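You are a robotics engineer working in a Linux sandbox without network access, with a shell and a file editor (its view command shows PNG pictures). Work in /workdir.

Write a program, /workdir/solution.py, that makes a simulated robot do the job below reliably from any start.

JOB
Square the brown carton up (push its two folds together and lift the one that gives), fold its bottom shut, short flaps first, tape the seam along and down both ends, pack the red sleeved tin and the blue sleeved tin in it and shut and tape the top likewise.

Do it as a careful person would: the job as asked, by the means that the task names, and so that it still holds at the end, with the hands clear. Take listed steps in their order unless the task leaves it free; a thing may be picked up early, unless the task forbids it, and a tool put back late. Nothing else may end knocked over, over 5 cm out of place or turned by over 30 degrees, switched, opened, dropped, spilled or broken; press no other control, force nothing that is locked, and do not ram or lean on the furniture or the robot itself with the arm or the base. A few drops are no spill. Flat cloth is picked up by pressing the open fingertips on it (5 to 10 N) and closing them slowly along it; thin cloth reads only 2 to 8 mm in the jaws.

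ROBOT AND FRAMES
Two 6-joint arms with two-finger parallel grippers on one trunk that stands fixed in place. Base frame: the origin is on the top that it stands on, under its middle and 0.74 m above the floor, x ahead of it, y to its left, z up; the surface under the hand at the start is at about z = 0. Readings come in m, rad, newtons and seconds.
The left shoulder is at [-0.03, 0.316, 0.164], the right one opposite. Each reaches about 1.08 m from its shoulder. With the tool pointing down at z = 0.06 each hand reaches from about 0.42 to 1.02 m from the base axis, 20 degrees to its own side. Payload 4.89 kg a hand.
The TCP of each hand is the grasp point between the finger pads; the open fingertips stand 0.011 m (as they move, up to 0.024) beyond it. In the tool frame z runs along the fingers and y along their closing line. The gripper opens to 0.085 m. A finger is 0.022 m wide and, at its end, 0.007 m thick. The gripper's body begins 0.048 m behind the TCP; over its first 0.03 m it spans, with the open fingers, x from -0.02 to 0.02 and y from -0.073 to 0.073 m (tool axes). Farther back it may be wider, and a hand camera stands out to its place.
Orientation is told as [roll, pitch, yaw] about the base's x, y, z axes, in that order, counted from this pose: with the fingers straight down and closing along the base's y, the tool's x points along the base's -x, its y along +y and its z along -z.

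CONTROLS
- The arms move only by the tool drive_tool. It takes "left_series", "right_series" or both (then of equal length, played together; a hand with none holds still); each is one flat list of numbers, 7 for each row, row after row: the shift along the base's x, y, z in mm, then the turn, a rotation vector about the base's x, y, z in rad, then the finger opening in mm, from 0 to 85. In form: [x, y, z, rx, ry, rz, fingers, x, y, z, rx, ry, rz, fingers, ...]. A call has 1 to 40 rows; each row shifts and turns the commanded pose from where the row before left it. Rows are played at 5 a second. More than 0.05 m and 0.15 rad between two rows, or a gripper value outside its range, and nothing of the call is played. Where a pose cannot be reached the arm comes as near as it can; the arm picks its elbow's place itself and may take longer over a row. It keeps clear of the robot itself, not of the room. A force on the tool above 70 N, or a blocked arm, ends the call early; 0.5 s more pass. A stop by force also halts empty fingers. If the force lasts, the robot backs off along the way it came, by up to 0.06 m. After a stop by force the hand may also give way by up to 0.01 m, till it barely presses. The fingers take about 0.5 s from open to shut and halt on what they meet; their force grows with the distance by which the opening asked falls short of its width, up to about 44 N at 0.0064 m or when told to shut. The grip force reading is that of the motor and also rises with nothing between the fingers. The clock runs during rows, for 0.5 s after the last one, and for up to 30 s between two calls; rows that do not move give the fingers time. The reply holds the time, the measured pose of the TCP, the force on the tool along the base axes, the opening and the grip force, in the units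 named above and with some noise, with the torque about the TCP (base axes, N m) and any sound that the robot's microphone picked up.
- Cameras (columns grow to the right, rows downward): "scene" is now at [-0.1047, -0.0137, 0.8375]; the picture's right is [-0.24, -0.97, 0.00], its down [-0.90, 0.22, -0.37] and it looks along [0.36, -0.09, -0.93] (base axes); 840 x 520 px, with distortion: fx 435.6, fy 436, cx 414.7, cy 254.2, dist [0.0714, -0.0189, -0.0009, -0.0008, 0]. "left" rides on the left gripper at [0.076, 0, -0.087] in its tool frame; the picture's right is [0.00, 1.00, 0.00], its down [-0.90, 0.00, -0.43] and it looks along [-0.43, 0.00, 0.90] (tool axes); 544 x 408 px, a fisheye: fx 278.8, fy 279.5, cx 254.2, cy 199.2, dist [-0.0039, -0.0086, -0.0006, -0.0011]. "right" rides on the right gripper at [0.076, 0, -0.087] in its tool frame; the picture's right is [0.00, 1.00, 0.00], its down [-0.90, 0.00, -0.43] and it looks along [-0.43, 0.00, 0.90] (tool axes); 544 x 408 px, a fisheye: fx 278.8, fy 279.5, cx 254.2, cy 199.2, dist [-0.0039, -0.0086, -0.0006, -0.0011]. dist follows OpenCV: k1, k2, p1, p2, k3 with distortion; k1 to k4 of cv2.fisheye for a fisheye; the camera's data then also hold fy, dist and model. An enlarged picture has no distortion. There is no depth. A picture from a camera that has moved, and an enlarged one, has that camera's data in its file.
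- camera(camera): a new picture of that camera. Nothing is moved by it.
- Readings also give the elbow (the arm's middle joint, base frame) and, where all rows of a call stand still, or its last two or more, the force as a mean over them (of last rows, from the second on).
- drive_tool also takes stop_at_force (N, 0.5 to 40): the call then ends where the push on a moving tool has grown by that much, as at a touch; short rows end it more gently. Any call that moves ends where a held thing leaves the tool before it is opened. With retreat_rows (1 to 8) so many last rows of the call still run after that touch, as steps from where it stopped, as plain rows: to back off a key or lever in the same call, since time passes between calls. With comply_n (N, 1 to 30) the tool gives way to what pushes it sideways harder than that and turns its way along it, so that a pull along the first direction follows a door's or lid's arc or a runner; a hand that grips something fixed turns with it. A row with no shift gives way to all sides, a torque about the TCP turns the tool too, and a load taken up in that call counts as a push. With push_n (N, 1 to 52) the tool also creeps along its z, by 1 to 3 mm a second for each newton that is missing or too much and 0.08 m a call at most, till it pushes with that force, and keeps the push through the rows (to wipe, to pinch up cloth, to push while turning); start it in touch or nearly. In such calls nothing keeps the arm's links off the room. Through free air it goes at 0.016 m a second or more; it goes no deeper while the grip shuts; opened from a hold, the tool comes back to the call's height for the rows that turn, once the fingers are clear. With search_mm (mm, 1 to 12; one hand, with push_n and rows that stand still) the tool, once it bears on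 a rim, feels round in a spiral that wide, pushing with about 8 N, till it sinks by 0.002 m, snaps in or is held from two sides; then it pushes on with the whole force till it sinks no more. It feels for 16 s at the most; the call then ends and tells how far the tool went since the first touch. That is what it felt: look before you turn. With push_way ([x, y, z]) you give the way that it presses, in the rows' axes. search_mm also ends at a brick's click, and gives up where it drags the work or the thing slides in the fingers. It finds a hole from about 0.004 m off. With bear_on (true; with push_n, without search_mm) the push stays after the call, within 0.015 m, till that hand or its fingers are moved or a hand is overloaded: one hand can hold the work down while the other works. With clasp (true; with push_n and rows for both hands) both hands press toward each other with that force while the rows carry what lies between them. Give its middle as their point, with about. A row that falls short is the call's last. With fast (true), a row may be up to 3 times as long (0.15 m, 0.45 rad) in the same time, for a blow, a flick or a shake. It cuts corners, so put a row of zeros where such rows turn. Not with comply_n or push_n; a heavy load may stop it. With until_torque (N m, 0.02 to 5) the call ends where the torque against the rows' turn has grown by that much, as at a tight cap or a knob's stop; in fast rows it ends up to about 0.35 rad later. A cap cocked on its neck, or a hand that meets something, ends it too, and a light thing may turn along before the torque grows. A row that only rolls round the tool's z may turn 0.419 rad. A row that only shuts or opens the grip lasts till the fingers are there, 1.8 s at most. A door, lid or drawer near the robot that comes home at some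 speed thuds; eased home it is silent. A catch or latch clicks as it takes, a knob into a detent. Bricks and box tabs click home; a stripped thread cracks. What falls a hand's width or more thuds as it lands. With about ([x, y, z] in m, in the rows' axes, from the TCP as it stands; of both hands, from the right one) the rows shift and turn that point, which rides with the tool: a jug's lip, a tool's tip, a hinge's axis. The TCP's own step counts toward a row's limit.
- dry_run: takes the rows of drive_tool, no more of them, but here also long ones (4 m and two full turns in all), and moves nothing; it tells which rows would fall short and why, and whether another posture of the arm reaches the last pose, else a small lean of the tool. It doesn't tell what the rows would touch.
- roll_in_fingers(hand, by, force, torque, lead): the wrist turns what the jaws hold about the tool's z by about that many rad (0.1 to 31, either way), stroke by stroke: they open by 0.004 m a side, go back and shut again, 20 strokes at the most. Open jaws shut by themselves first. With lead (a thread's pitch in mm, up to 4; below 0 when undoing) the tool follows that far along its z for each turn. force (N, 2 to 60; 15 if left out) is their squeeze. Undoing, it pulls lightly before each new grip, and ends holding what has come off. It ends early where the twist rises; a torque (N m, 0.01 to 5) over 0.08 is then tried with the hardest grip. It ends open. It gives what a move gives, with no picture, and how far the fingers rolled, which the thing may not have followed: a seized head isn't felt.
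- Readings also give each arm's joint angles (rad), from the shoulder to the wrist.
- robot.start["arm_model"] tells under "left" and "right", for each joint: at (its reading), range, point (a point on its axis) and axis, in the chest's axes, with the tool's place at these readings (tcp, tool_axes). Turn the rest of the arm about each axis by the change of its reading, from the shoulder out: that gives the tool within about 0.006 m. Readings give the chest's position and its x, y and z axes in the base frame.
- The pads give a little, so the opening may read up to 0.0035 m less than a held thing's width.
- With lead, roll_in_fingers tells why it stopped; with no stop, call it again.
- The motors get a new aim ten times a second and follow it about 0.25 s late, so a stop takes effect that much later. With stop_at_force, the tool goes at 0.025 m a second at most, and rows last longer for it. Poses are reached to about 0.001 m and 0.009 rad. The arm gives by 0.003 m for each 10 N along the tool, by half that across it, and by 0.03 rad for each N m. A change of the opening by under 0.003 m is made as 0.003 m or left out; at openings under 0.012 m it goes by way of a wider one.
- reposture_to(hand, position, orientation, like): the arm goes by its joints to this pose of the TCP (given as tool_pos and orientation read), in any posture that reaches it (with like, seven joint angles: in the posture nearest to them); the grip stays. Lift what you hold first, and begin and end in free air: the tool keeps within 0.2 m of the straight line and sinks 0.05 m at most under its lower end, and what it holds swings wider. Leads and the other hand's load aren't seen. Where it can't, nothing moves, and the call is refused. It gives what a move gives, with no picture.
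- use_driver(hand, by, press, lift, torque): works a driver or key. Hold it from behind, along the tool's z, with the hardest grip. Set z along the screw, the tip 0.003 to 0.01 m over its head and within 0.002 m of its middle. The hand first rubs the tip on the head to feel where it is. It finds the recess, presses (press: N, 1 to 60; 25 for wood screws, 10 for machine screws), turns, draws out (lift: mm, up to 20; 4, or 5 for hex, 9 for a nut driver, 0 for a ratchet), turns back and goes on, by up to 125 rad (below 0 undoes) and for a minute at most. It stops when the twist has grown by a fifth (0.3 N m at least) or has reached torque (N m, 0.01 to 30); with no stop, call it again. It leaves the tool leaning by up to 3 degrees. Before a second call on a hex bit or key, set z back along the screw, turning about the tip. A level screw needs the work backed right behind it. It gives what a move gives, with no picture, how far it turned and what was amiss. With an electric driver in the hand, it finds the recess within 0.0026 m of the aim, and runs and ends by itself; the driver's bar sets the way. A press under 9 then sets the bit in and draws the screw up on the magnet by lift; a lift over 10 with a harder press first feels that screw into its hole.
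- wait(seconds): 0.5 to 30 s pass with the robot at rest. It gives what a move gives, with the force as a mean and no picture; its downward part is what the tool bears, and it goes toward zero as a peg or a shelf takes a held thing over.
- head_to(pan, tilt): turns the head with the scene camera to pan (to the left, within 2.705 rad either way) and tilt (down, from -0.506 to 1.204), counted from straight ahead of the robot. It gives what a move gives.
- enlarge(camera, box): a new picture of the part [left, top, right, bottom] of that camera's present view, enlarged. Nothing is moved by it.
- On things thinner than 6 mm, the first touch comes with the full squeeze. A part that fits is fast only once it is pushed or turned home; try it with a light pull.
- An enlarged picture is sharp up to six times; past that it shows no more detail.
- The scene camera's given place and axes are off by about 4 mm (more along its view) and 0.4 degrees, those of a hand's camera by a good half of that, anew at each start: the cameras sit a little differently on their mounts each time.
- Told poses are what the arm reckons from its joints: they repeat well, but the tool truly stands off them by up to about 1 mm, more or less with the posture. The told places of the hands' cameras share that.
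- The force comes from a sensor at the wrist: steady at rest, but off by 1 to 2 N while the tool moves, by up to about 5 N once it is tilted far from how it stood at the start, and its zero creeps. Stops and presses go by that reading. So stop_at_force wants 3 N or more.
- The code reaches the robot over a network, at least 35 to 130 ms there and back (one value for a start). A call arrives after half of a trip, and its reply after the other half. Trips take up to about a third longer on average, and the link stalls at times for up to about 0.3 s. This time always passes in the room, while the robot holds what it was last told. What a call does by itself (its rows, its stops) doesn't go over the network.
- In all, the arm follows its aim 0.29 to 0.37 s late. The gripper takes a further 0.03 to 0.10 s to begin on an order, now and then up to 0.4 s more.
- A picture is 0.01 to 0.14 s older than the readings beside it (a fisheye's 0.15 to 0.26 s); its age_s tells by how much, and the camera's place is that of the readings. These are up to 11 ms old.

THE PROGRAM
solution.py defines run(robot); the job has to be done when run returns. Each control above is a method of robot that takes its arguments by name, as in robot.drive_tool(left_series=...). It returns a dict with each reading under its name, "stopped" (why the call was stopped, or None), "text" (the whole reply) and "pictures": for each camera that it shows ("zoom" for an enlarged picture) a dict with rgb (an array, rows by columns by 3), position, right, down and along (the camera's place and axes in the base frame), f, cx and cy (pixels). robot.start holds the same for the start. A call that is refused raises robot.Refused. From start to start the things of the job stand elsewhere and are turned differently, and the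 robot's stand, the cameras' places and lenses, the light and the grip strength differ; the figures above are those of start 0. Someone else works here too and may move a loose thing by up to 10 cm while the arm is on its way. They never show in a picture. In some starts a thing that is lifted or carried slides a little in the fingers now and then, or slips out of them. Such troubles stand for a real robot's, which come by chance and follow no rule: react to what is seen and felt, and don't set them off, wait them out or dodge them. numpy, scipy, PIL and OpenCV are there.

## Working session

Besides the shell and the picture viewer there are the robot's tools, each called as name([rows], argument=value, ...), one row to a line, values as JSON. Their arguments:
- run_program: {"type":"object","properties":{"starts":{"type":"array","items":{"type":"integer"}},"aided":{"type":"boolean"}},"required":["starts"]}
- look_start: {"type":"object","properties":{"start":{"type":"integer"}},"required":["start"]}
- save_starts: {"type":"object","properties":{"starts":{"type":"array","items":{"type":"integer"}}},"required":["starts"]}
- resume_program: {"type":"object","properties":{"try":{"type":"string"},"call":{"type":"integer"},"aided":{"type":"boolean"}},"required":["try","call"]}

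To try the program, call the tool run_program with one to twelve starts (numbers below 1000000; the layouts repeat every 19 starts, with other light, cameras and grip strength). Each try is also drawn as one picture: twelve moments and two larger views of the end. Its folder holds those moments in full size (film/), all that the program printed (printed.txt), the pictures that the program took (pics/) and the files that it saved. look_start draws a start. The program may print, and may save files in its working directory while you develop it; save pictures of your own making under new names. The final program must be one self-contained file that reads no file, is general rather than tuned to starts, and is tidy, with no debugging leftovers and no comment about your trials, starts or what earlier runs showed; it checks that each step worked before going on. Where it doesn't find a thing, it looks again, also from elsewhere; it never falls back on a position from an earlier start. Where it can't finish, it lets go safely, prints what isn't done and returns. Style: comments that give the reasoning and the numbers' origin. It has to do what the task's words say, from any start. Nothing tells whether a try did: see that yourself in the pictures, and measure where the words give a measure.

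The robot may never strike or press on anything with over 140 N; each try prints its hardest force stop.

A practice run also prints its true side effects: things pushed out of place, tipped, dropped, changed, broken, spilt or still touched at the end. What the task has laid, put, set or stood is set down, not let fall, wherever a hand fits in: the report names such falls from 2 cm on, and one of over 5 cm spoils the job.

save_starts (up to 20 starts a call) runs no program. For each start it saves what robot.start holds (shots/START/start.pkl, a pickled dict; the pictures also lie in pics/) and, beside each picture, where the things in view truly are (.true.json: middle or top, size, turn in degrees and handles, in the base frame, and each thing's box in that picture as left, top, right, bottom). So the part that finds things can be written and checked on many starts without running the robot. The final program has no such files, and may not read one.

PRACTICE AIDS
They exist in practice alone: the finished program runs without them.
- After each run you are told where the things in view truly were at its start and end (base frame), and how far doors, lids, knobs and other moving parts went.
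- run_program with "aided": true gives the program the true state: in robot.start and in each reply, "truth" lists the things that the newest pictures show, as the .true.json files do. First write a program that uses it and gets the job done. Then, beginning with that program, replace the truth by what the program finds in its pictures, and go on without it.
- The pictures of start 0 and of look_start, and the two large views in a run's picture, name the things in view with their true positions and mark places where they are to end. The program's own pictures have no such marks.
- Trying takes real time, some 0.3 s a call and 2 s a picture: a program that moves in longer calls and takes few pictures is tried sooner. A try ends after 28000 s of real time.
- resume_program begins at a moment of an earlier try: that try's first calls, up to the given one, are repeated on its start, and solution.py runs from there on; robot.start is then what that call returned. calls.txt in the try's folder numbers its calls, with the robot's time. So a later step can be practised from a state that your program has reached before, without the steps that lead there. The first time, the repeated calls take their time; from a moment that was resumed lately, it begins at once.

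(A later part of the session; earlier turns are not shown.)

```bash
cd /workdir; cat > /tmp/q21.py <<'EOF'
import glob,pickle,re,numpy as np
np.set_printoptions(precision=2,suppress=True,linewidth=200)
for r in sorted(glob.glob('/workdir/runs/07[68]_start*')):
    try: L=open(r+'/log.txt').read().split('\n')
    except: continue
    calls=[int(l.split()[0]) for l in L if re.match(r'\d+ move_gun:\d+/lift',l)]
    if not calls: continue
    R={}; g=open(r+'/replies.pkl','rb')
    while True:
        try: k,name,rep=pickle.load(g)
        except EOFError: break
        rep.pop('pictures',None); R[k]=rep
    for c in calls:
        line=[l for l in L if l.startswith('%d '%c)][0]; h='left' if '|l' in line else 'right'
        nxt=[int(l.split()[0]) for l in L if re.match(r'\d+ put:\d+/lower',l) and int(l.split()[0])>c][:1]
        if not nxt or nxt[0]>c+4: print(r[-8:],c,'no put'); continue
        e=nxt[0]; A=lambda k,n: np.array(R[k][h+'_'+n])
        print(r[-8:],c,h,'grip',R[c][h+'_grip_force'],'lift dF',A(c,'wrist_force')-A(c-1,'wrist_force'),'dM',A(c,'wrist_torque')-A(c-1,'wrist_torque'),'| end dF',A(e-1,'wrist_force')-A(e+1,'wrist_force'),'dM',A(e-1,'wrist_torque')-A(e+1,'wrist_torque'),'| down dF',A(e,'wrist_force')-A(e+1,'wrist_force'),A(e,'wrist_torque')-A(e+1,'wrist_torque'))
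EOF
python /tmp/q21.py
```

```text
start157 137 right grip 37.5 lift dF [-0.6  0.1 -5.2] dM [-0.12  0.27 -0.07] | end dF [ 0.1 -0.1 -4.2] dM [-0.25 -0.2   0.  ] | down dF [ 0.  -0.1 -1.2] [ 0.34 -0.05  0.03]
start157 419 right grip 37.8 lift dF [ 0.4 -1.1 -4.3] dM [ 0.05 -0.1  -0.01] | end dF [ 0.3  0.  -4.4] dM [-0.04  0.31 -0.01] | down dF [-0.3 -0.7  0.8] [ 0.04 -0.28 -0.09]
start163 135 right grip 22.7 lift dF [ 0.9 -0.4 -4.5] dM [-0.19  0.26 -0.05] | end dF [ 0.2 -0.3 -3.6] dM [ 0.21 -0.07 -0.03] | down dF [ 0.8  0.5 -0.3] [-0.01  0.19 -0.04]
start163 397 right grip 23.1 lift dF [ 0.3  0.2 -4.9] dM [ 0.05 -0.13 -0.01] | end dF [ 0.5  1.6 -1.6] dM [-0.24 -0.1   0.15] | down dF [-0.2  0.5 -0.2] [-0.04 -0.09  0.01]
start165 146 right grip 40.1 lift dF [ 0.3 -0.1 -4.5] dM [0.13 0.2  0.  ] | end dF [ 0.  -0.3 -3.9] dM [-0.19 -0.22  0.01] | down dF [-0.6 -1.3 -0.4] [ 0.44 -0.04  0.13]
start165 221 right grip 41.0 lift dF [ 0.2  0.3 -4.7] dM [-0.14 -0.13 -0.01] | end dF [-0.2 -0.6 -4.3] dM [ 0.06  0.33 -0.06] | down dF [-1.5  0.1  0.5] [-0.1  -0.4   0.03]
start166 160 right grip 36.0 lift dF [ 0.1 -0.9 -4.8] dM [ 0.3   0.41 -0.05] | end dF [-0.7  0.7 -3.9] dM [-0.32 -0.3   0.02] | down dF [ 0.6 -1.   0.2] [ 0.29  0.14 -0.02]
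start166 240 right grip 35.5 lift dF [ 0.2 -0.7 -4.4] dM [-0.05  0.01  0.  ] | end dF [-0.2 -0.3 -4.2] dM [ 0.03  0.32 -0.01] | down dF [-0.2 -0.3  0.2] [-0.1  -0.27 -0.03]
start170 135 right grip 28.0 lift dF [ 0.6 -0.8 -4.2] dM [-0.06  0.45 -0.05] | end dF [-0.4  0.3 -3.6] dM [-0.21 -0.31  0.01] | down dF [0.7 0.6 0.8] [ 0.1   0.22 -0.07]
start170 415 right grip 27.5 lift dF [-0.7 -0.9 -1.2] dM [0.11 0.09 0.14] | end dF [-0.6  0.3 -1.1] dM [-0.14 -0.18  0.02] | down dF [-0.7 -0.1  1.2] [ 0.09 -0.19  0.04]
start171 150 right grip 33.2 lift dF [ 0.4 -1.3 -4.2] dM [ 0.21  0.52 -0.16] | end dF [-0.5 -0.4 -3.9] dM [-0.14 -0.31  0.01] | down dF [ 0.5  0.5 -0.1] [ 0.14  0.21 -0.07]
start171 446 right grip 32.5 lift dF [-0.4 -0.3 -4.6] dM [-0.26 -0.21  0.1 ] | end dF [ 1.  -0.1 -1.2] dM [-0.19 -0.23  0.06] | down dF [-0.3 -0.1  0.2] [-0.01 -0.22 -0.04]
start176 156 right grip 28.9 lift dF [ 0.5 -0.6 -4.6] dM [ 0.01  0.41 -0.02] | end dF [-0.3 -0.5 -4.2] dM [-0.2  -0.22  0.02] | down dF [-0.4 -1.4  4.3] [ 0.24  0.12 -0.01]
start176 460 right grip 29.8 lift dF [-0.2 -0.5 -3. ] dM [-0.05 -0.12 -0.01] | end dF [ 0.  -0.4 -0.3] dM [-0.15 -0.44 -0.01] | down dF [-1.  -0.8 -0.1] [ 0.   -0.32 -0.06]
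start177 244 right grip 40.1 lift dF [  3.5  -0.6 -10.1] dM [-0.04 -0.31 -0.03] | end dF [-0.4  0.5 -3.4] dM [0.24 0.07 0.01] | down dF [0.  0.6 0.2] [-0.31 -0.03 -0.06]
start196 433 right grip 32.1 lift dF [-0.4 -0.1 -4.4] dM [-0.26  0.2   0.08] | end dF [ 1.5 -0.3  0.1] dM [-0.07  0.35  0.07] | down dF [-0.8 -0.5  3.1] [-0.12 -0.07 -0.07]
start196 518 right grip 33.0 lift dF [-0.9 -0.3 -4.7] dM [ 0.27 -0.17  0.  ] | end dF [-0.5 -0.8 -1.1] dM [-0.06 -0.29 -0.06] | down dF [0.1 0.8 2.8] [ 0.09 -0.1  -0.05]
start190 145 right grip 27.9 lift dF [ 0.5 -0.2 -4.2] dM [ 0.03  0.43 -0.1 ] | end dF [ 0.  -0.4 -4.4] dM [-0.15 -0.29  0.02] | down dF [ 0.4  0.8 -0.3] [ 0.11  0.18 -0.13]
start190 444 right grip 27.6 lift dF [-0.2  0.8 -4.3] dM [-0.51 -0.22 -0.04] | end dF [-0.4 -0.5 -3.7] dM [ 0.09  0.27 -0.04] | down dF [-0.7 -0.5  0.8] [ 0.03 -0.26 -0.07]
start195 137 right grip 22.7 lift dF [-0.2 -0.5 -4.3] dM [-0.05  0.22 -0.13] | end dF [-1.9 -3.8 -3.7] dM [-0.21 -0.16  0.44] | down dF [-0.5 -1.9  0.1] [0.13 0.12 0.18]
start201 136 right grip 37.1 lift dF [-0.4  0.7 -5.9] dM [-0.22  0.28 -0.05] | end dF [-0.4 -0.6 -4.6] dM [ 0.23 -0.35  0.  ] | down dF [-0.3  0.2 -0.4] [-0.02  0.23 -0.02]
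start201 399 right grip 37.1 lift dF [-0.5  0.5 -4.2] dM [ 0.1   0.04 -0.08] | end dF [ 0.5 -0.7 -4.5] dM [ 0.06  0.36 -0.04] | down dF [-0.4 -0.3 -4.1] [-0.03  0.25 -0.01]
start203 144 right grip 34.8 lift dF [ 0.3 -0.1 -4.1] dM [-0.02  0.34  0.07] | end dF [ 0.1  1.1 -0.2] dM [0.49 0.22 0.03] | down dF [ 0.  -1.6  5.7] [ 0.24  0.18 -0.07]
start203 223 right grip 35.4 lift dF [-0.9 -0.4 -4.5] dM [-0.11 -0.25  0.09] | end dF [ 0.2 -0.5 -4.3] dM [ 0.05  0.33 -0.02] | down dF [ 1.1 -0.7  0.9] [ 0.05 -0.46 -0.04]
start204 142 right grip 26.9 lift dF [ 0.  -0.9 -5. ] dM [0.12 0.28 0.06] | end dF [-0.2 -1.3 -1. ] dM [ 0.37 -0.01  0.12] | down dF [-0.7 -0.9  4.8] [-0.07 -0.08  0.04]
start204 219 right grip 26.7 lift dF [-0.6  0.1 -4.8] dM [-0.26 -0.41 -0.02] | end dF [-0.3  0.1 -1.1] dM [-0.21 -0.28  0.03] | down dF [1.  0.3 1.6] [ 0.08  0.26 -0.01]
start214 136 right grip 27.6 lift dF [-0.4 -1.  -4.8] dM [-0.05  0.3  -0.11] | end dF [ 0.1  0.2 -1.1] dM [ 0.14 -0.07 -0.02] | down dF [-1.6 -1.   8.1] [ 0.19 -0.12 -0.13]
start214 402 right grip 28.1 lift dF [-0.5  0.6 -3.8] dM [-0.17 -0.23  0.  ] | end dF [ 0.2  0.5 -4.8] dM [ 0.19 -0.02  0.  ] | down dF [-0.8  0.2  4.3] [-0.11  0.21  0.04]
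start215 156 right grip 44.0 lift dF [ 0.3 -0.2 -6. ] dM [-0.22  0.21 -0.06] | end dF [ 0.2 -0.5 -4.3] dM [ 0.32 -0.16  0.01] | down dF [ 0.3  0.2 -1.2] [-0.06  0.25  0.04]
start215 454 right grip 43.6 lift dF [-0.9 -0.3 -5.3] dM [ 0.22 -0.3   0.06] | end dF [ 0.2  0.  -3.9] dM [-0.2   0.28  0.  ] | down dF [0.1 0.5 0.1] [ 0.11 -0.17  0.02]
start234 166 right grip 20.7 lift dF [ 0.3 -0.1 -4.8] dM [-0.19  0.23  0.  ] | end dF [ 0.4  0.3 -1. ] dM [ 0.02  0.34 -0.09] | down dF [ 0.4  0.8 -1.7] [-0.2   0.03  0.09]
start234 438 right grip 20.6 lift dF [-0.7 -0.1 -4.1] dM [ 0.22 -0.03 -0.05] | end dF [-0.2 -0.7 -1.5] dM [-0.06 -0.07 -0.01] | down dF [-0.8 -0.4  0.8] [ 0.02 -0.07 -0.06]
```

```bash
cd /workdir; cat /tmp/ed1.py; cat > /tmp/e78.py <<'EOF'
exec(open('/tmp/ed1.py').read())
sub('c_things.py','''def footprint(''','''def drooping(load):
    """The gun's balls in the tool frame, at all angles to which it may pivot between the pads when it is carried flat."""
    nose = np.sign(load[0, 0])
    return laid_out([pose(0 * Z, turn(Y, -nose * angle)) for angle in (0, 22, 45, 68)], load).reshape(-1, 4)


def footprint(''')
sub('e_job.py','''            self.lift(arm, "gun", grip)
            self.put(arm, spot)
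''','''            self.lift(arm, "gun", grip)
            arm.load = drooping(arm.load)
            self.put(arm, spot)
''')
sub('b_arm.py','''            room = np.minimum(self.room_at(balls), balls[..., 2] - balls[..., 3])
            room[:, np.argmax(BALL_PART == FINGERS):] -= 0.008   # the fingertips outreach their balls, and a load may droop
''','''            room = np.stack([self.room_at(balls), balls[..., 2] - balls[..., 3]])[..., BALL_COUNTS[0]:]   # from things, and from the table
            room[..., np.argmax(BALL_PART == FINGERS) - BALL_COUNTS[0]:] -= 0.008   # the fingertips outreach their balls, and a load may slide
''')
sub('b_arm.py','''            return np.column_stack([room[:, BALL_COUNTS[0]:], own, room_between(balls, other), reach - 0.05])

        if clearance(goal[None]).min() < -0.025:
''','''            return np.column_stack([room[0], own, room_between(balls, other), reach - 0.05, room[1]])

        if clearance(goal[None])[0, :-len(arm.load) or None].min() < -0.025:   # the table holds up a load that would hang lower
''')
EOF
python /tmp/e78.py; python dev/replay.py 078_start195 6 138 138 2>&1 | cut -c1-150 | tail -70
cat > /tmp/mem.py <<'EOF'
import sys,resource; sys.path.insert(0,'/workdir/dev')
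from see import *
import tracemalloc
rss=lambda: resource.getrusage(resource.RUSAGE_SELF).ru_maxrss//1024
print('import',rss())
j=job_at('078_start194',1); j.choose_sites(); print('plan',rss())
j.plan.tin_spots('blue tin',j.places['blue tin'],j.taping_site,j.reserved['blue tin']); print('tins',rss())
EOF
OMP_NUM_THREADS=1 python /tmp/mem.py
```

```text
import re
def sub(f,a,b,n=1):
    p='/workdir/src/'+f; s=open(p).read()
    assert s.count(a)>=1,(f,a[:70]); assert n==0 or s.count(a)==n,(f,s.count(a),a[:70])
    open(p,'w').write(s.replace(a,b))
def cut(f,a,b,new):
    """replace from the start of a up to (not including) b"""
    p='/workdir/src/'+f; s=open(p).read(); assert s.count(a)==1,(f,s.count(a),a[:60]); i=s.index(a); j=s.index(b,i+1) if b else len(s)
    open(p,'w').write(s[:i]+new+s[j:])
call 138 right
   [ 180. -601.   96.] [-69. -25. 148. 114. 111. 118.] {'own': 55}
   [ 184. -609.  111.] [-67. -25. 146. 113. 113. 119.] {'own': 61}
   [ 188. -616.  126.] [-65. -26. 145. 112. 114. 120.] {'own': 67}
   [ 192. -622.  141.] [-64. -26. 143. 111. 116. 121.] {'own': 73}
   [ 197. -628.  157.] [-62. -27. 141. 110. 117. 122.] {'own': 79}
   [ 200. -632.  168.] [-61. -27. 140. 109. 118. 123.] {'own': 83}
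   [ 204. -635.  179.] [-60. -27. 139. 109. 119. 124.] {'own': 81}
   [ 207. -638.  190.] [-59. -27. 138. 108. 120. 124.] {'own': 79}
   [ 210. -640.  201.] [-58. -28. 137. 107. 121. 125.] {'own': 77}
   [ 222. -647.  242.] [-54. -29. 133. 105. 124. 127.] {'own': 69}
   [ 233. -650.  284.] [-51. -30. 129. 102. 127. 129.] {'own': 60}
   [ 242. -649.  322.] [-47. -30. 125. 100. 130. 131.] {'own': 52}
   [ 249. -646.  360.] [-44. -31. 122.  98. 133. 133.] {'own': 43}
   [ 255. -641.  398.] [-41. -32. 118.  96. 135. 135.] {'own': 35}
   [ 258. -635.  431.] [-38. -33. 116.  94. 138. 137.] {'own': 27}
   [ 258. -635.  431.] [-38. -33. 116.  94. 138. 137.] {'own': 27}
   [ 270. -619.  419.] [-34. -33. 116.  93. 138. 134.] {'own': 27}
   [ 280. -602.  408.] [-30. -32. 117.  92. 138. 132.] {'own': 26}
   [ 289. -585.  397.] [-26. -32. 118.  91. 138. 130.] {'own': 26}
   [ 296. -568.  386.] [-22. -32. 119.  90. 138. 127.] {'own': 26}
   [ 302. -550.  376.] [-18. -32. 120.  89. 138. 125.] {'own': 25}
   [ 306. -532.  365.] [-14. -31. 121.  88. 138. 122.] {'own': 25}
   [ 309. -514.  355.] [-10. -31. 122.  87. 138. 120.] {'own': 25}
   [ 310. -496.  345.] [ -6. -31. 123.  87. 139. 118.] {'own': 24}
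   [ 309. -479.  336.] [ -2. -31. 124.  86. 139. 115.] {'own': 24}
   [ 307. -461.  326.] [  2. -31. 125.  85. 139. 113.] {'own': 23}
   [ 304. -445.  317.] [  6. -30. 126.  84. 139. 110.] {'own': 23}
   [ 300. -429.  308.] [ 10. -30. 127.  83. 139. 108.] {'own': 23}
   [ 294. -414.  299.] [ 14. -30. 128.  82. 139. 105.] {'own': 22}
   [ 289. -404.  293.] [ 16. -30. 128.  81. 139. 104.] {'own': 22, 'box': ('load', 27)}
   [ 283. -392.  286.] [ 20. -30. 129.  80. 139. 102.] {'own': 22}
   [ 283. -392.  286.] [ 20. -30. 129.  80. 139. 102.] {'own': 22}
   [ 267. -358.  268.] [ 27. -31. 131.  83. 136. 102.] {'own': 33}
   [ 247. -327.  250.] [ 35. -32. 133.  85. 132. 102.] {'own': 41}
   [ 229. -305.  237.] [ 40. -33. 134.  87. 130. 102.] {'own': 38}
   [ 223. -298.  233.] [ 42. -33. 135.  87. 129. 103.] {'own': 38}
   [ 223. -298.  233.] [ 42. -33. 135.  87. 129. 103.] {'own': 38}
   [ 219. -285.  227.] [ 44. -33. 135.  90. 127. 103.] {'own': 46}
   [ 214. -272.  220.] [ 45. -32. 135.  92. 125. 103.] {'own': 56}
   [ 208. -258.  215.] [ 47. -32. 136.  94. 123. 103.] {'own': 66}
  ended [ 195. -251.   82.] 551.1 None
Letting go and looking again: the right arm fell short.
import 100
plan 798
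tins 798
```

```bash
cd /workdir; cat > /tmp/q22.py <<'EOF'
# widest sliding way for the gun from home to the hand-over spot, by grid search
import sys; sys.path.insert(0,'/workdir/dev')
from see import *
from scipy import ndimage as N
for run in sys.argv[1:]:
    j=job_at(run,6); c,p=j.cell,j.plan; place=j.places['gun']
    m=p.fetching(place,place,j.reserved['gun']); spot,grip=m.way
    gi=[i for i,g in enumerate(S.GUN_GRIPS) if g is grip][0]
    xs,ys,ws=np.arange(0.1,0.5,0.01),np.arange(-0.8,-0.1,0.01),np.arange(-180,180,6.)
    G=np.stack(np.meshgrid(xs,ys,ws,indexing='ij'),-1).reshape(-1,3); F=S.shifted(np.eye(4),G)
    free=np.concatenate([p.floor_room(f,S.GUN_BALLS,['gun']) for f in np.array_split(F,40)])
    out=[]
    for k in dict.fromkeys([gi,0,1,2,3,8,9]):
        g=S.GUN_GRIPS[k]; room=free.copy(); idx=np.flatnonzero(free>-0.005)
        for part in np.array_split(idx,60):
            q,ok=j.right.solve(F[part]@g); room[part]=np.minimum(room[part],np.where(ok,c.arm_room(j.right,q,0.022,S.NO_LOAD,'gun')[1],-1))
        room=room.reshape(len(xs),len(ys),len(ws))
        cell=lambda f: tuple(np.rint((S.table_place(f)-[xs[0],ys[0],ws[0]])/[0.01,0.01,6]).astype(int)%room.shape)
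        a,b=cell(place),cell(spot); best=None
        R=np.concatenate([room,room],2); b2=[(b[0],b[1],b[2]+s*len(ws)) for s in(0,1)]; a2=[(a[0],a[1],a[2]+s*len(ws)) for s in (0,1)]
        for t in np.arange(-0.004,0.02,0.002):
            M=R>t
            for e in a2+b2: M[max(0,e[0]-1):e[0]+2,e[1]-1:e[1]+2,max(e[2]-1,0):e[2]+2]=True
            L,_=N.label(M,np.ones((3,3,3)))
            if any(L[u]==L[v] for u in a2 for v in b2): best=round(t*1000)
        out.append((k,best,round(room[a]*1000),round(room[b]*1000)))
    print(run,mm(place),mm(spot),'box',mm(j.box.ground()),out,flush=True)
EOF
(OMP_NUM_THREADS=1 python /tmp/q22.py 078_start195 078_start190 078_start204 & OMP_NUM_THREADS=1 python /tmp/q22.py 078_start215 078_start201 078_start203; wait)
```

```text
078_start195 (232 -580 -6.0) (160 -205 110.0) box (332 -74 42.7) [(0, 4, 26, 22), (1, 4, 30, 22), (2, 4, 9, 22), (3, 4, 27, 22), (8, -2, -13, 22), (9, -2, 11, 22)]
078_start215 (195 -613 26.6) (310 -475 -140.0) box (297 -118 53.6) [(6, 18, 11, 27), (0, 18, 8, -84), (1, 18, 8, -84), (2, 4, 9, -121), (3, 4, 18, -121), (8, -4, -13, -151), (9, -4, 11, -151)]
078_start190 (214 -599 -14.3) (160 -190 130.0) box (307 -17 44.4) [(0, 18, 26, 30), (1, 18, 30, 30), (2, 8, 9, 32), (3, 18, 27, 32), (8, -4, -13, 32), (9, 10, 11, 32)]
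078_start201 (206 -612 -4.4) (310 -325 -170.0) box (336 -74 44.8) [(4, 18, 21, 21), (0, 10, 26, -92), (1, 0, 32, -92), (2, None, 9, -197), (3, None, 27, -197), (8, None, -13, -270), (9, None, 11, -270)]
078_start204 (217 -574 -11.5) (160 -190 120.0) box (299 -21 43.0) [(0, 10, 25, 23), (1, 10, 25, 23), (2, 10, 9, 23), (3, 10, 27, 23), (8, -2, -13, 23), (9, 6, 11, 23)]
078_start203 (191 -587 -10.1) (160 -190 120.0) box (303 -20 43.5) [(3, 8, 27, 28), (0, 8, 20, 28), (1, 8, 20, 28), (2, 8, 9, 28), (8, 6, -13, 28), (9, 8, 11, 26)]
```

```bash
cd /workdir; cat > /tmp/mem.py <<'EOF'
import sys,resource; sys.path.insert(0,'/workdir/dev')
from see import *
import tracemalloc,traceback
rss=lambda: resource.getrusage(resource.RUSAGE_SELF).ru_maxrss//1024
def watch(o,name):
    g=getattr(o,name)
    def w(*a,**k):
        tracemalloc.reset_peak(); b=tracemalloc.get_traced_memory()[0]; t=time.time(); r=g(*a,**k); p=tracemalloc.get_traced_memory()[1]
        if p-b>50e6: print(name,[f.name for f in traceback.extract_stack()][-4:-1],'base %d peak %d MB %.1fs'%(b/1e6,(p-b)/1e6,time.time()-t))
        return r
    setattr(o,name,w)
tracemalloc.start()
watch(S.Cell,'rate'); watch(S.Planner,'floor_room'); watch(S,'clear_of'); watch(S,'find'); watch(S,'find_box'); watch(S,'clutter_map'); watch(S,'find_leaflets'); watch(S,'fit_box'); watch(S,'find_again')
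j=job_at('078_start194',1); j.choose_sites(); print('plan',rss())
j.plan.tin_spots('blue tin',j.places['blue tin'],j.taping_site,j.reserved['blue tin']); print('tins',rss())
for l,D in logged('078_start194'):
    if l['call'] in(62,) or l['call']<6 and l['cam']=='scene':
        p=picture_of(l,D)
        if l['box']: S.find_box(p,[box_of(l['box'])]+[box_of(b) for b in l['shapes']],j.cell.clutter)
        else:
            for n in S.OUTLINES: S.find(p,n)
            S.find_leaflets(p)
print(rss())
EOF
OMP_NUM_THREADS=1 python /tmp/mem.py; sed -n 1,250p src/d_see.py
```

```text
rate ['<module>', 'choose_sites', 'taping_site'] base 1 peak 87 MB 0.3s
rate ['handing_over', 'parking', 'handling'] base 18 peak 59 MB 0.1s
rate ['best', 'moves_of', 'handing_over'] base 21 peak 186 MB 0.5s
rate ['best', 'moves_of', 'handing_over'] base 36 peak 186 MB 0.4s
rate ['<module>', 'choose_sites', 'squaring_site'] base 53 peak 551 MB 2.1s
rate ['<module>', 'choose_sites', 'squaring_site'] base 96 peak 551 MB 1.8s
floor_room ['<module>', 'choose_sites', 'squaring_site'] base 135 peak 50 MB 0.1s
rate ['handing_over', 'parking', 'handling'] base 31 peak 59 MB 0.2s
rate ['best', '<lambda>', 'handing_over'] base 33 peak 186 MB 0.5s
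rate ['best', '<lambda>', 'handing_over'] base 48 peak 186 MB 0.5s
plan 822
tins 822
find ['<module>'] base 11 peak 60 MB 0.6s
find ['<module>'] base 25 peak 71 MB 0.7s
fit_box ['find_box', 'best_fit', '<genexpr>'] base 26 peak 172 MB 1.7s
fit_box ['find_box', 'best_fit', '<genexpr>'] base 39 peak 160 MB 1.7s
fit_box ['find_box', 'best_fit', '<genexpr>'] base 39 peak 160 MB 2.0s
fit_box ['find_box', 'best_fit', '<genexpr>'] base 39 peak 160 MB 2.5s
fit_box ['find_box', 'best_fit', '<genexpr>'] base 39 peak 160 MB 2.5s
fit_box ['find_box', 'best_fit', '<genexpr>'] base 39 peak 161 MB 3.2s
fit_box ['find_box', 'best_fit', '<genexpr>'] base 39 peak 161 MB 3.6s
fit_box ['find_box', 'best_fit', '<genexpr>'] base 39 peak 161 MB 3.6s
fit_box ['find_box', 'best_fit', '<genexpr>'] base 39 peak 161 MB 3.9s
fit_box ['find_box', 'best_fit', '<genexpr>'] base 39 peak 159 MB 2.7s
fit_box ['find_box', 'best_fit', '<genexpr>'] base 39 peak 154 MB 2.4s
fit_box ['find_box', 'best_fit', '<genexpr>'] base 39 peak 157 MB 2.5s
fit_box ['find_box', 'best_fit', '<genexpr>'] base 39 peak 155 MB 2.5s
fit_box ['find_box', 'best_fit', '<genexpr>'] base 39 peak 155 MB 2.5s
find_box ['<module>'] base 12 peak 181 MB 38.7s
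822
# ---------------------------------------------------------------------------------------- pictures

# Colours are handled as logarithms of red, green and blue. Differences of these do not change with
# the light's strength or cast. Each vector below weighs them into one quality.
LIGHT = np.array([1, 1, 1]) / 3
RED = np.array([1, -1.7, 0.7])      # about 1 more on sleeve and gun than on wood, card or tape
BLUE = np.array([-1, 0, 1])         # about 1.5 more on the blue sleeve, 0.5 more on anything grey
CONTRAST = np.array([LIGHT, [3, -3, 0], [0, -3, 3]])   # hue counts thrice, as it varies little in wood


class Picture:
    """A camera's picture. The balls `hiding` mask the robot's own parts; `mount` is the camera's true pose in its told one."""

    def __init__(self, data, hiding, mount=np.eye(4)):
        camera = pose(data["position"], np.column_stack([data["right"], data["down"], data["along"]])) @ mount
        self.position, self.rotation = camera[:3, 3], camera[:3, :3]
        self.focal, self.centre = np.array([data["f"], data.get("fy", data["f"])]), np.array([data["cx"], data["cy"]])
        self.model, self.distortion = data.get("model"), data.get("dist")
        self.image = np.dstack([np.log(data["rgb"].astype(np.float32) + 8), np.ones(data["rgb"].shape[:2], np.float32)])
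        self.blurred = {}
        self.hide(hiding)

    def project(self, points):
        x, y, z = np.moveaxis(((points - self.position) @ self.rotation).astype(np.float32), -1, 0)
        if self.model == "fisheye":
            radius = np.hypot(x, y) + 1e-9
            angle = np.arctan2(radius, z)
            scale = angle * np.polyval([*self.distortion[3::-1], 1], angle ** 2) / radius
            x, y = x * scale, y * scale
        else:
            x, y = (np.clip(v / np.maximum(z, 0.01), -1.5, 1.5) for v in (x, y))
            if self.model:
                k1, k2, p1, p2, k3 = map(float, self.distortion)
                square = x * x + y * y
                scale = 1 + square * (k1 + square * (k2 + square * k3))
                x, y = (x * scale + 2 * p1 * x * y + p2 * (square + 2 * x * x),
                        y * scale + 2 * p2 * x * y + p1 * (square + 2 * y * y))
        return (np.stack([x, y], -1) * self.focal + self.centre).astype(np.float32)

    def hide(self, balls):
        """Mark what lies behind these balls as not seen."""
        seen = self.image[..., 3].copy()
        for *centre, radius in balls:
            sight = centre - self.position
            if sight @ self.rotation[:, 2] > radius:
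                across = axes(sight, self.rotation[:, 0])
                rim = [centre + radius * across @ [cos(angle), sin(angle), 0] for angle in range(0, 360, 30)]
                cv2.fillConvexPoly(seen, np.rint(self.project(np.array(rim))).astype(np.int32), 0)
        self.image, self.blurred = np.dstack([self.image[..., :3], seen]), {}

    def sample(self, points, blur):
        """The colours at these points, smoothed over `blur` metres there, and how far each is seen (0 to 1)."""
        pixels = self.project(points).reshape(-1, 2)
        sigma = max(0.5, round(2 * blur * self.focal[0] / norm(points.reshape(-1, 3)[0] - self.position)) / 2)
        if sigma not in self.blurred:
            self.blurred[sigma] = cv2.GaussianBlur(self.image, (0, 0), sigma)
        rows = np.resize(pixels, (len(pixels) // 1000 + 1, 1000, 2))   # remap takes no very long rows
        values = cv2.remap(self.blurred[sigma], rows, None, cv2.INTER_LINEAR).reshape(-1, 4)[:len(pixels)]
        values = values.reshape(points.shape[:-1] + (4,))
        return values[..., :3], values[..., 3]


def step_of(colour, strength):
    """An edge with about this much more of a colour on its inside."""
    return lambda inside, on, outside: (inside - outside) @ colour / strength


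def any_step(inside, on, outside):
    return norm((inside - outside) @ CONTRAST.T) / 0.3


def dark_line(strength):
    return lambda inside, on, outside: (np.minimum(inside @ LIGHT, outside @ LIGHT) - on @ LIGHT) / strength


def any_edge(*colours):
    return np.maximum(any_step(*colours), dark_line(0.3)(*colours))


PIECE = 4   # samples to a piece of an edge; they are averaged first, which evens out wood grain and noise
UNSEEN = 0.33   # what a piece out of sight scores: more than a missing one, less than one that is met


def straight(a, b, outward, pieces):
    """An edge from a to b as sample points, and the direction across it."""
    share = ((np.arange(pieces * PIECE) + 0.5) / (pieces * PIECE)).reshape(pieces, PIECE, 1)
    points = np.array(a) * (1 - share) + np.array(b) * share
    return points, outward + 0 * points


def circle(middle, radius, pieces):
    angles = np.linspace(0, 360, pieces * PIECE, endpoint=False).reshape(pieces, PIECE, 1)
    outward = X * cos(angles) + Y * sin(angles)
    return middle + radius * outward, outward


def joined(*edges):
    return tuple(np.concatenate(part) for part in zip(*edges))


class Outline:
    """The edges by which a thing is known, in groups that each have their own look."""

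    def __init__(self, *groups, possible=lambda frames: True):
        self.groups, self.pieces = groups, sum(len(points) for _, (points, _) in groups)
        self.possible = possible   # tells the poses where the thing can be at all

    def score(self, picture, frames, width, groups=None):
        """How well the edges are met (0 to 1) at each of the poses, probing `width` metres to either side."""
        total, count = np.zeros(len(frames)), 0
        for look, (points, outward) in self.groups[:groups]:
            probes = np.stack([points - width * outward, points, points + width * outward])
            for first in range(0, len(frames), 2000):
                colours, seen = picture.sample(apply(frames[first:first + 2000], probes.reshape(-1, 3)), width / 2)
                strength = np.maximum(look(*np.moveaxis(colours.reshape(-1, *probes.shape).mean(3), 1, 0)), 0)
                is_seen = seen.reshape(-1, *probes.shape[:3]).min((1, 3)) > 0.95
                total[first:first + 2000] += np.where(is_seen, strength / (strength + 0.4), UNSEEN).sum(1)
            count += len(points)
        return total / count * self.possible(frames)

    def refine(self, picture, frame, width, reach=(0, 0), plane=np.eye(4)):
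        """The best pose near one, moving along a plane, and its score. First all within `reach` (metres, degrees) are tried."""
        size = max(norm(points[..., :2]).max() for _, (points, _) in self.groups)
        finest = max(0.0015, 1.6 * norm(frame[:3, 3] - picture.position) / picture.focal[0])   # some pixels wide

        def best_of(shifts, turns, probe):
            steps = np.array(list(product(shifts, shifts, turns)))
            frames = plane @ shifted(inverse(plane) @ frame, steps)
            scores = self.score(picture, frames, probe) - 1e-4 * norm(steps / (np.abs(steps).max(0) + 1e-9))
            return frames[scores.argmax()], scores.max(), not steps[scores.argmax()].any()

        frame = best_of(sweep(-reach[0], reach[0], width), sweep(-reach[1], reach[1], np.degrees(width / size)), width)[0]
        for probe in np.geomspace(width, finest / 4, 6):
            for _ in range(6):
                steps = np.array([-0.4, 0, 0.4]) * probe
                frame, score, stays = best_of(steps, np.degrees(steps / size), max(probe, finest))
                if stays:
                    break
        return frame, score

    def search(self, picture, points, pivots, yaws, width):
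        """The best pose, and its score, of all that have one of the thing's `pivots` at one of the points."""
        if not len(points):
            return np.eye(4), 0
        frames = np.array([placed(np.array(pivot), 0 * Z, turn(Z, yaw)) for pivot, yaw in product(pivots, yaws)])
        frames = np.repeat(frames[None], len(points), 0)
        frames[..., :3, 3] += points[:, None]
        frames = frames.reshape(-1, 4, 4)
        frames = frames[np.argsort(-self.score(picture, frames, width, groups=1))[:3000]]
        frames, found = frames[np.argsort(-self.score(picture, frames, width))], []
        while len(frames) and len(found) < 4:
            found.append(self.refine(picture, frames[0], width))
            frames = frames[np.abs(frames - frames[0]).max((1, 2)) > 0.06]
        return max(found, key=lambda result: result[1])


class TinOutline(Outline):
    """A sleeved tin, standing, or else fallen on its side or its top."""

    def __init__(self, colour):
        super().__init__(*self.edges(colour, *TIN[:2], 2 * TIN[2]))
        self.fallen = Outline(*self.edges(colour, 0.052, 0.022, 0.045))   # it tapers, so both show about this face

    @staticmethod
    def edges(colour, length, width, height, sleeve=0.0355):
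        """Of each side's upper and lower edge, one borders the sleeve's colour, whichever way it is seen."""
        return (
            (step_of(colour, 1), joined(*[straight([s * sleeve, -width, height], [s * sleeve, width, height], s * X, 3) for s in (1, -1)])),
            (step_of(colour, 1), joined(*[straight([-sleeve, s * width, z], [sleeve, s * width, z], s * Y, 3) for s in (1, -1) for z in (0, height)])),
            (any_step, joined(*[straight([s * length, -width, height], [s * length, width, height], s * X, 2) for s in (1, -1)],
                              *[straight([e * sleeve, s * width, height], [e * length, s * width, height], s * Y, 1) for s in (1, -1) for e in (1, -1)])))

    def score(self, *where, **options):
        return np.maximum(super().score(*where, **options), self.fallen.score(*where, **options) - 0.015)   # the less likely


HUB = np.array([0.033, 0.0095, 0.054])
SLIT = np.array([0.052, 0.0875, 0.01])   # the middle of one slit between the flat carton's upper flaps


def gun_outline():
    """The red hub and handle, the roll's rim and the roller's black end."""
    return Outline(
        (step_of(RED, 0.7), circle(HUB, 0.037, 10)),
        (step_of(RED, 0.7), joined(*[straight([-0.148, HANDLE_LINE + s * 0.0105, z], [-0.035, HANDLE_LINE + s * 0.0105, z], s * Y, 4)
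                                     for s in (1, -1) for z in (0.014, 0.044)],
                                   *[straight([x, HANDLE_LINE - 0.007, 0.042], [x, HANDLE_LINE + 0.007, 0.042], s * X, 2)
                                     for x, s in ((-0.153, -1), (-0.025, 1))])),
        (any_step, circle(HUB, 0.053, 10)),
        (step_of(-LIGHT, 0.7), circle(ROLLER * (X + Y) + Z * HUB[2], ROLLER_RADIUS, 4)))


def carton_outline():
    """The flat carton's slits, rim and creases. The slits lie off its middle, which tells the two folds apart."""
    rim, crease, left, right = FLAT_HALF_WIDTH + 0.001, INNER[2], FIXED_FOLD + 0.003, GIVING_FOLD
    return Outline(
        (dark_line(0.4), joined(*[straight([SLIT[0], s * (crease + 0.003), SLIT[2]], [SLIT[0], s * (rim - 0.003), SLIT[2]], X, 3) for s in (1, -1)])),
        (any_step, joined(*[straight([left, s * rim, 0.007], [SLIT[0], s * rim, 0.011], s * Y, 4) for s in (1, -1)],
                          *[straight([SLIT[0], s * rim, 0.013], [right, s * rim, 0.012], s * Y, 5) for s in (1, -1)],
                          straight([left, -rim, 0.007], [left, rim, 0.007], -X, 7), straight([right, -rim, 0.012], [right, rim, 0.012], X, 7))),
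        (dark_line(0.05), joined(*[straight([left, s * crease, 0.008], [right, s * crease, 0.014], Y, 4) for s in (1, -1)])))


def box_outline(box, picture, clutter=None):
    """The box's edges that its own walls and flaps do not hide in a picture. Clutter has edges everywhere, but the box cannot be in it."""
    def possible(frames):
        return clutter is None or map_value(clutter, apply(frames, (OUTER - 0.025) * list(product((1, 0, -1), repeat=3)))).all(-1)

    plates, edges = box.plates()
    points, along = joined(*[straight(a, b, b - a, round(norm(b - a) / 0.035)) for a, b in edges])
    sight = unit(apply(inverse(box.frame), picture.position) - points)
    hidden = np.zeros(len(points), bool)
    for corner, *sides in plates:
        normal = np.cross(*sides)
        distance = (corner - points) @ normal / (sight @ normal + 1e-12)
        shares = (points + distance[..., None] * sight - corner) @ np.transpose([side / (side @ side) for side in sides])
        hidden |= ((distance > 0.008) & (np.abs(shares - 0.5) < 0.495).all(-1)).any(1)
    return Outline((any_edge, (points[~hidden], unit(np.cross(along, sight))[~hidden])), possible=possible)


def fit_box(picture, box, reach=(0, 0), clutter=None):
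    """The box at the best pose within `reach` (metres, degrees) of where it is thought to be, and its score."""
    for width in max(0.006, reach[0] / 14), 0.003:   # what it hides of itself changes as it is moved
        frame, score = box_outline(box, picture, clutter).refine(picture, box.frame, width, reach)
        box, reach = box.but(frame=frame), (0, 0)
    return box, score


def best_fit(picture, shapes, *search):
    return max((fit_box(picture, shape, *search) for shape in shapes), key=lambda result: result[1])


def find_box(picture, shapes, clutter, plain=1):
    """The best of the shapes that the box may have, and its score. Unless one scores `plain` in place, 12 cm around are searched."""
    near = best_fit(picture, shapes, (0.018, 7))
    far = near if near[1] > plain else best_fit(picture, shapes, (0.12, 35), clutter)
    return far if far[1] > near[1] + 0.05 else near


def best_shape(picture, shape_at, expected, angles):
    """The shape at that angle which meets most edges. It takes a whole piece more to overrule what is expected."""
    def merit(angle):
        box = shape_at(angle)
        outline = box_outline(box, picture)
        return (outline.score(picture, box.frame[None], 0.003)[0] - 0.5) * outline.pieces - np.clip(abs(angle - expected) / 12, 0, 1) ** 2

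    return shape_at(max(angles, key=merit))


def fit_shape(picture, box):
```

```bash
cd /workdir; cat > /tmp/e79.py <<'EOF'
exec(open('/tmp/ed1.py').read())
sub('a_geo.py','''from scipy.ndimage import distance_transform_edt
from scipy.optimize import least_squares
''','''from scipy.ndimage import distance_transform_edt, uniform_filter1d
from scipy.optimize import least_squares
from scipy.sparse.csgraph import dijkstra
from scipy.spatial import KDTree
''')
sub('a_geo.py','''def segment_distance(''','''def in_parts(function, items, size):
    """A number for each item of a long list, worked out part by part to spare memory."""
    return np.concatenate([[], *[function(items[first:first + size]) for first in range(0, len(items), size)]])


def segment_distance(''')
s=open('/workdir/src/a_geo.py').read().rstrip('\n')
open('/workdir/src/a_geo.py','w').write(s+'''


def roomiest_way(room_at, start, goal):
    """Poses from one place on the table to another, through a grid of 12 mm and 6 degrees; that finds narrow gaps too."""
    ends = np.array([table_place(start), table_place(goal)])
    grid = product(*[np.arange(low - 0.16, high + 0.17, 0.012) for low, high in np.sort(ends[:, :2], 0).T], range(0, 360, 6))
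    places = np.vstack([ends, list(grid)])
    room = in_parts(lambda part: room_at(shifted(np.eye(4), part)), places, 1000)
    room[:2] = 1   # it may start and end in touch
    places, room = places[room > 0], room[room > 0]
    tree = KDTree(np.column_stack([places[:, :2], 0.115 * cos(places[:, 2]), 0.115 * sin(places[:, 2])]))   # a turn's step is as long as a shift's
    steps = tree.sparse_distance_matrix(tree, 0.022, output_type="coo_matrix")
    steps.data *= 1 + (0.03 / (room[steps.col] + 0.002)) ** 3
    towards, way = dijkstra(steps, indices=1, return_predecessors=True)[1], [0]
    if towards[0] < 0:
        raise Trouble("no free way")
    while way[-1] != 1:
        way.append(towards[way[-1]])
    return [*shifted(np.eye(4), uniform_filter1d(np.unwrap(places[way], axis=0, period=360), 3, 0, mode="nearest")), goal]


''')
sub('b_arm.py','''        if not moves:
            return np.zeros(0)
''','''        if not 0 < len(moves) <= AT_ONCE:
            return in_parts(lambda part: self.rate(arm, part, opening, load, work, beside), moves, AT_ONCE)
''')
sub('b_arm.py','''ENOUGH, PLENTY = 0.012, 0.02   # room with which to stop searching, and beyond which a move gets no better
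''','''ENOUGH, PLENTY = 0.012, 0.02   # room with which to stop searching, and beyond which a move gets no better
AT_ONCE = 200   # moves that are rated together
''')
sub('e_job.py','''        return self.cell.room_at(laid_out(frames, balls), skip).min(-1)
''','''        return in_parts(lambda part: self.cell.room_at(laid_out(part, balls), skip).min(-1), frames, 1000)
''')
sub('e_job.py','''        pairs = [self.squaring(*candidate) for candidate in candidates]
        with self.supposing(carton=[(np.array([giving.way for _, giving in pairs]), UPPER_WALL)]):
            room = np.min([self.cell.rate(arm, moves, 0.05, work="carton") for arm, moves in zip(self.cell.arms, zip(*pairs))], 0)
''','''
        def arms_room(part):
            pairs = [self.squaring(*candidate) for candidate in part]
            with self.supposing(carton=[(np.array([giving.way for _, giving in pairs]), UPPER_WALL)]):
                return np.min([self.cell.rate(arm, moves, 0.05, work="carton") for arm, moves in zip(self.cell.arms, zip(*pairs))], 0)

''')
sub('e_job.py','''np.min([room, self.floor_room(ends, leaning_over,''','''np.min([in_parts(arms_room, candidates, AT_ONCE), self.floor_room(ends, leaning_over,''')
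sub('e_job.py','''self.together(*pairs[k])''','''self.together(*self.squaring(*candidates[k]))''')
cut('e_job.py','''    @staticmethod
    def floor_way(''','''        for a, b in zip(corners, corners[1:]):
            # The fingertips turn''','''    def sliding(self, arm, place, grip, goal):
        """A hand's poses that slide the gun over the table; none if things are in the way."""
        def room_at(places):
            room = self.floor_room(places, GUN_BALLS, ["gun"]) + 0.002   # its balls are that much too large
            joints, reached = arm.solve(places @ grip)
            free = reached & (room > 0)
            room[free] = np.minimum(room[free], self.cell.arm_room(arm, joints[free], HANDLE_WIDTH, NO_LOAD, "gun")[1])
            return room * free

        with suppress(Trouble):
            move = Move(roomiest_way(room_at, place, goal) @ grip)
            return move.poses if self.cell.rate(arm, [move], HANDLE_WIDTH, work="gun")[0] > -0.004 else None

    def dragging(self, flat, site):
        """One hand's move that slides the flat carton under two fingertips."""
        def clearance(places):
            return self.floor_room(shifted(np.eye(4), places), CARTON_POINTS, ["carton", "mounts"])[:, None]

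        start, end = table_place(flat), table_place(site)
        end[2] = start[2] + wrapped(end[2] - start[2])
        corners, way = find_path(clearance, start, end, np.array([0.05, 0.05, 15]), 0.012), [flat]
''')
sub('d_see.py','''            for first in range(0, len(frames), 2000):
                colours, seen = picture.sample(apply(frames[first:first + 2000], probes.reshape(-1, 3)), width / 2)''','''            for first in range(0, len(frames), 400):
                colours, seen = picture.sample(apply(frames[first:first + 400], probes.reshape(-1, 3)), width / 2)''')
sub('d_see.py','''total[first:first + 2000] +=''','''total[first:first + 400] +=''')
EOF
python /tmp/e79.py; OMP_NUM_THREADS=1 python /tmp/mem.py &
cat > /tmp/q23.py <<'EOF'
import sys,resource; sys.path.insert(0,'/workdir/dev')
from see import *
for run in sys.argv[1:]:
  for step in (6,13):
    try: j=job_at(run,step)
    except FileNotFoundError: continue
    c,p=j.cell,j.plan; place=j.places['gun']
    if step==6: m=p.fetching(place,place,j.reserved['gun'])
    else: m=p.carrying(c.arms,'gun',place,S.GUN_GRIPS,[j.home('gun')])
    spot,grip=m.way; t=time.time(); way=p.sliding(m.arm,place,grip,spot); t=time.time()-t
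    o='NONE'
    if way:
        F=np.array(way)@S.inverse(grip); r=p.floor_room(F,S.GUN_BALLS,['gun']); a=c.rate(m.arm,[S.Move([w]) for w in way],0.022,work='gun')
        o='n%d gun %d arm %d'%(len(way),r.min()*1000,a.min()*1000)+' '+' '.join(mm(f) for f in F[::len(F)//4])
    print(run[4:],step,m.arm.side,'%.1fs'%t,resource.getrusage(resource.RUSAGE_SELF).ru_maxrss//1024,o,mm(spot),flush=True)
EOF
OMP_NUM_THREADS=1 python /tmp/q23.py $(ls runs | grep 078_ | grep -v 194); wait
```

```text
start190 6 right 1.9s 158 n49 gun 23 arm 24 (218 -597 -13.5) (288 -567 54.0) (348 -423 90.0) (288 -279 132.0) (160 -190 130.0) (160 -190 130.0)
start190 13 right 1.6s 158 n49 gun 21 arm 23 (161 -191 128.8) (298 -291 132.0) (346 -435 86.0) (286 -579 54.0) (214 -599 -14.3) (214 -599 -14.3)
start195 6 right 2.4s 158 n49 gun 8 arm 8 (234 -582 -4.0) (292 -568 66.0) (336 -428 96.0) (288 -284 138.0) (160 -205 110.0) (160 -205 110.0)
start199 6 right 1.7s 165 n30 gun 34 arm 20 (375 -435 14.2) (369 -430 54.0) (345 -386 96.0) (297 -310 138.0) (212 -250 150.0) (205 -250 150.0)
start199 13 right 1.6s 165 n31 gun 35 arm 22 (210 -247 148.5) (295 -298 144.0) (351 -378 102.0) (359 -430 60.0) (377 -432 18.1) (372 -438 12.3)
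start200 6 right 1.0s 165 n35 gun 14 arm 20 (302 -316 -11.2) (324 -319 24.0) (324 -323 72.0) (336 -323 120.0) (297 -254 155.3) (280 -250 160.0)
start200 13 right 0.9s 165 n35 gun 9 arm 23 (285 -251 157.5) (335 -323 126.0) (327 -323 78.0) (315 -323 30.0) (310 -313 -11.6) (296 -319 -10.8)
start201 6 right 2.2s 165 n35 gun 25 arm 22 (213 -614 -5.0) (302 -568 36.0) (346 -472 84.0) (334 -376 132.0) (310 -319 -178.7) (310 -325 -170.0)
start201 13 right 1.8s 165 n35 gun 27 arm 20 (306 -323 -174.1) (330 -364 138.0) (346 -460 90.0) (306 -556 42.0) (223 -615 -3.5) (206 -612 -4.4)
start203 6 right 1.6s 170 n74 gun 16 arm 23 (195 -584 -10.7) (312 -495 -66.0) (288 -279 -42.0) (72 -159 18.0) (155 -188 120.0) (160 -190 120.0)
start203 13 right 0.9s 170 n20 gun 26 arm 25 (291 -529 -89.5) (299 -579 -60.0) (295 -603 -30.0) (235 -591 -12.0) (191 -587 -10.1)
start204 6 right 2.1s 170 n50 gun 10 arm 19 (221 -576 -9.6) (280 -578 60.0) (336 -446 90.0) (292 -302 128.0) (163 -195 122.0) (160 -190 120.0)
start204 13 right 0.9s 170 n19 gun 20 arm 25 (291 -524 -99.7) (305 -550 -78.0) (309 -574 -54.0) (285 -602 -30.0) (235 -581 -13.8) (217 -574 -11.5)
start208 6 right 0.9s 170 n22 gun 21 arm 27 (258 -548 1.3) (315 -559 -18.0) (319 -539 -48.0) (319 -527 -78.0) (323 -508 -107.3) (325 -505 -110.0)
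start208 13 right 0.7s 170 n22 gun 21 arm 28 (331 -514 -108.3) (319 -527 -78.0) (319 -539 -48.0) (315 -559 -18.0) (258 -548 1.3) (251 -547 1.9)
start214 6 right 2.0s 171 n48 gun 2 arm 7 (237 -582 -4.2) (297 -548 66.0) (337 -404 108.0) (261 -264 136.0) (145 -190 120.0)
rate ['<module>', 'choose_sites', 'taping_site'] base 1 peak 87 MB 0.3s
plan 196
tins 196
fit_box ['find_box', 'best_fit', '<genexpr>'] base 39 peak 50 MB 2.2s
fit_box ['find_box', 'best_fit', '<genexpr>'] base 39 peak 52 MB 2.0s
fit_box ['find_box', 'best_fit', '<genexpr>'] base 39 peak 54 MB 2.6s
fit_box ['find_box', 'best_fit', '<genexpr>'] base 39 peak 56 MB 2.9s
fit_box ['find_box', 'best_fit', '<genexpr>'] base 39 peak 58 MB 3.7s
find_box ['<module>'] base 12 peak 84 MB 30.6s
253Traceback (most recent call last):
  File "/tmp/q23.py", line 9, in <module>
    else: m=p.carrying(c.arms,'gun',place,S.GUN_GRIPS,[j.home('gun')])
            ~~~~~~~~~~^^^^^^^^^^^^^^^^^^^^^^^^^^^^^^^^^^^^^^^^^^^^^^^^
  File "/tmp/SRC.py", line 1503, in carrying
    return self.cell.choose_arm(arms, [Move(reaching(place, grip) + reaching(spot, grip), (spot, grip)) for spot in spots for grip in grips], JAWS[name], name)
           ~~~~~~~~~~~~~~~~~~~~^^^^^^^^^^^^^^^^^^^^^^^^^^^^^^^^^^^^^^^^^^^^^^^^^^^^^^^^^^^^^^^^^^^^^^^^^^^^^^^^^^^^^^^^^^^^^^^^^^^^^^^^^^^^^^^^^^^^^^^^^^^^^^^^
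  File "/tmp/SRC.py", line 508, in choose_arm
    return self.choose(arm, moves, opening, work=work)
           ~~~~~~~~~~~^^^^^^^^^^^^^^^^^^^^^^^^^^^^^^^^
  File "/tmp/SRC.py", line 502, in choose
    raise Trouble(f"the {arm.side} arm has no room to work on the {work}")
S.Trouble: the left arm has no room to work on the gun
```

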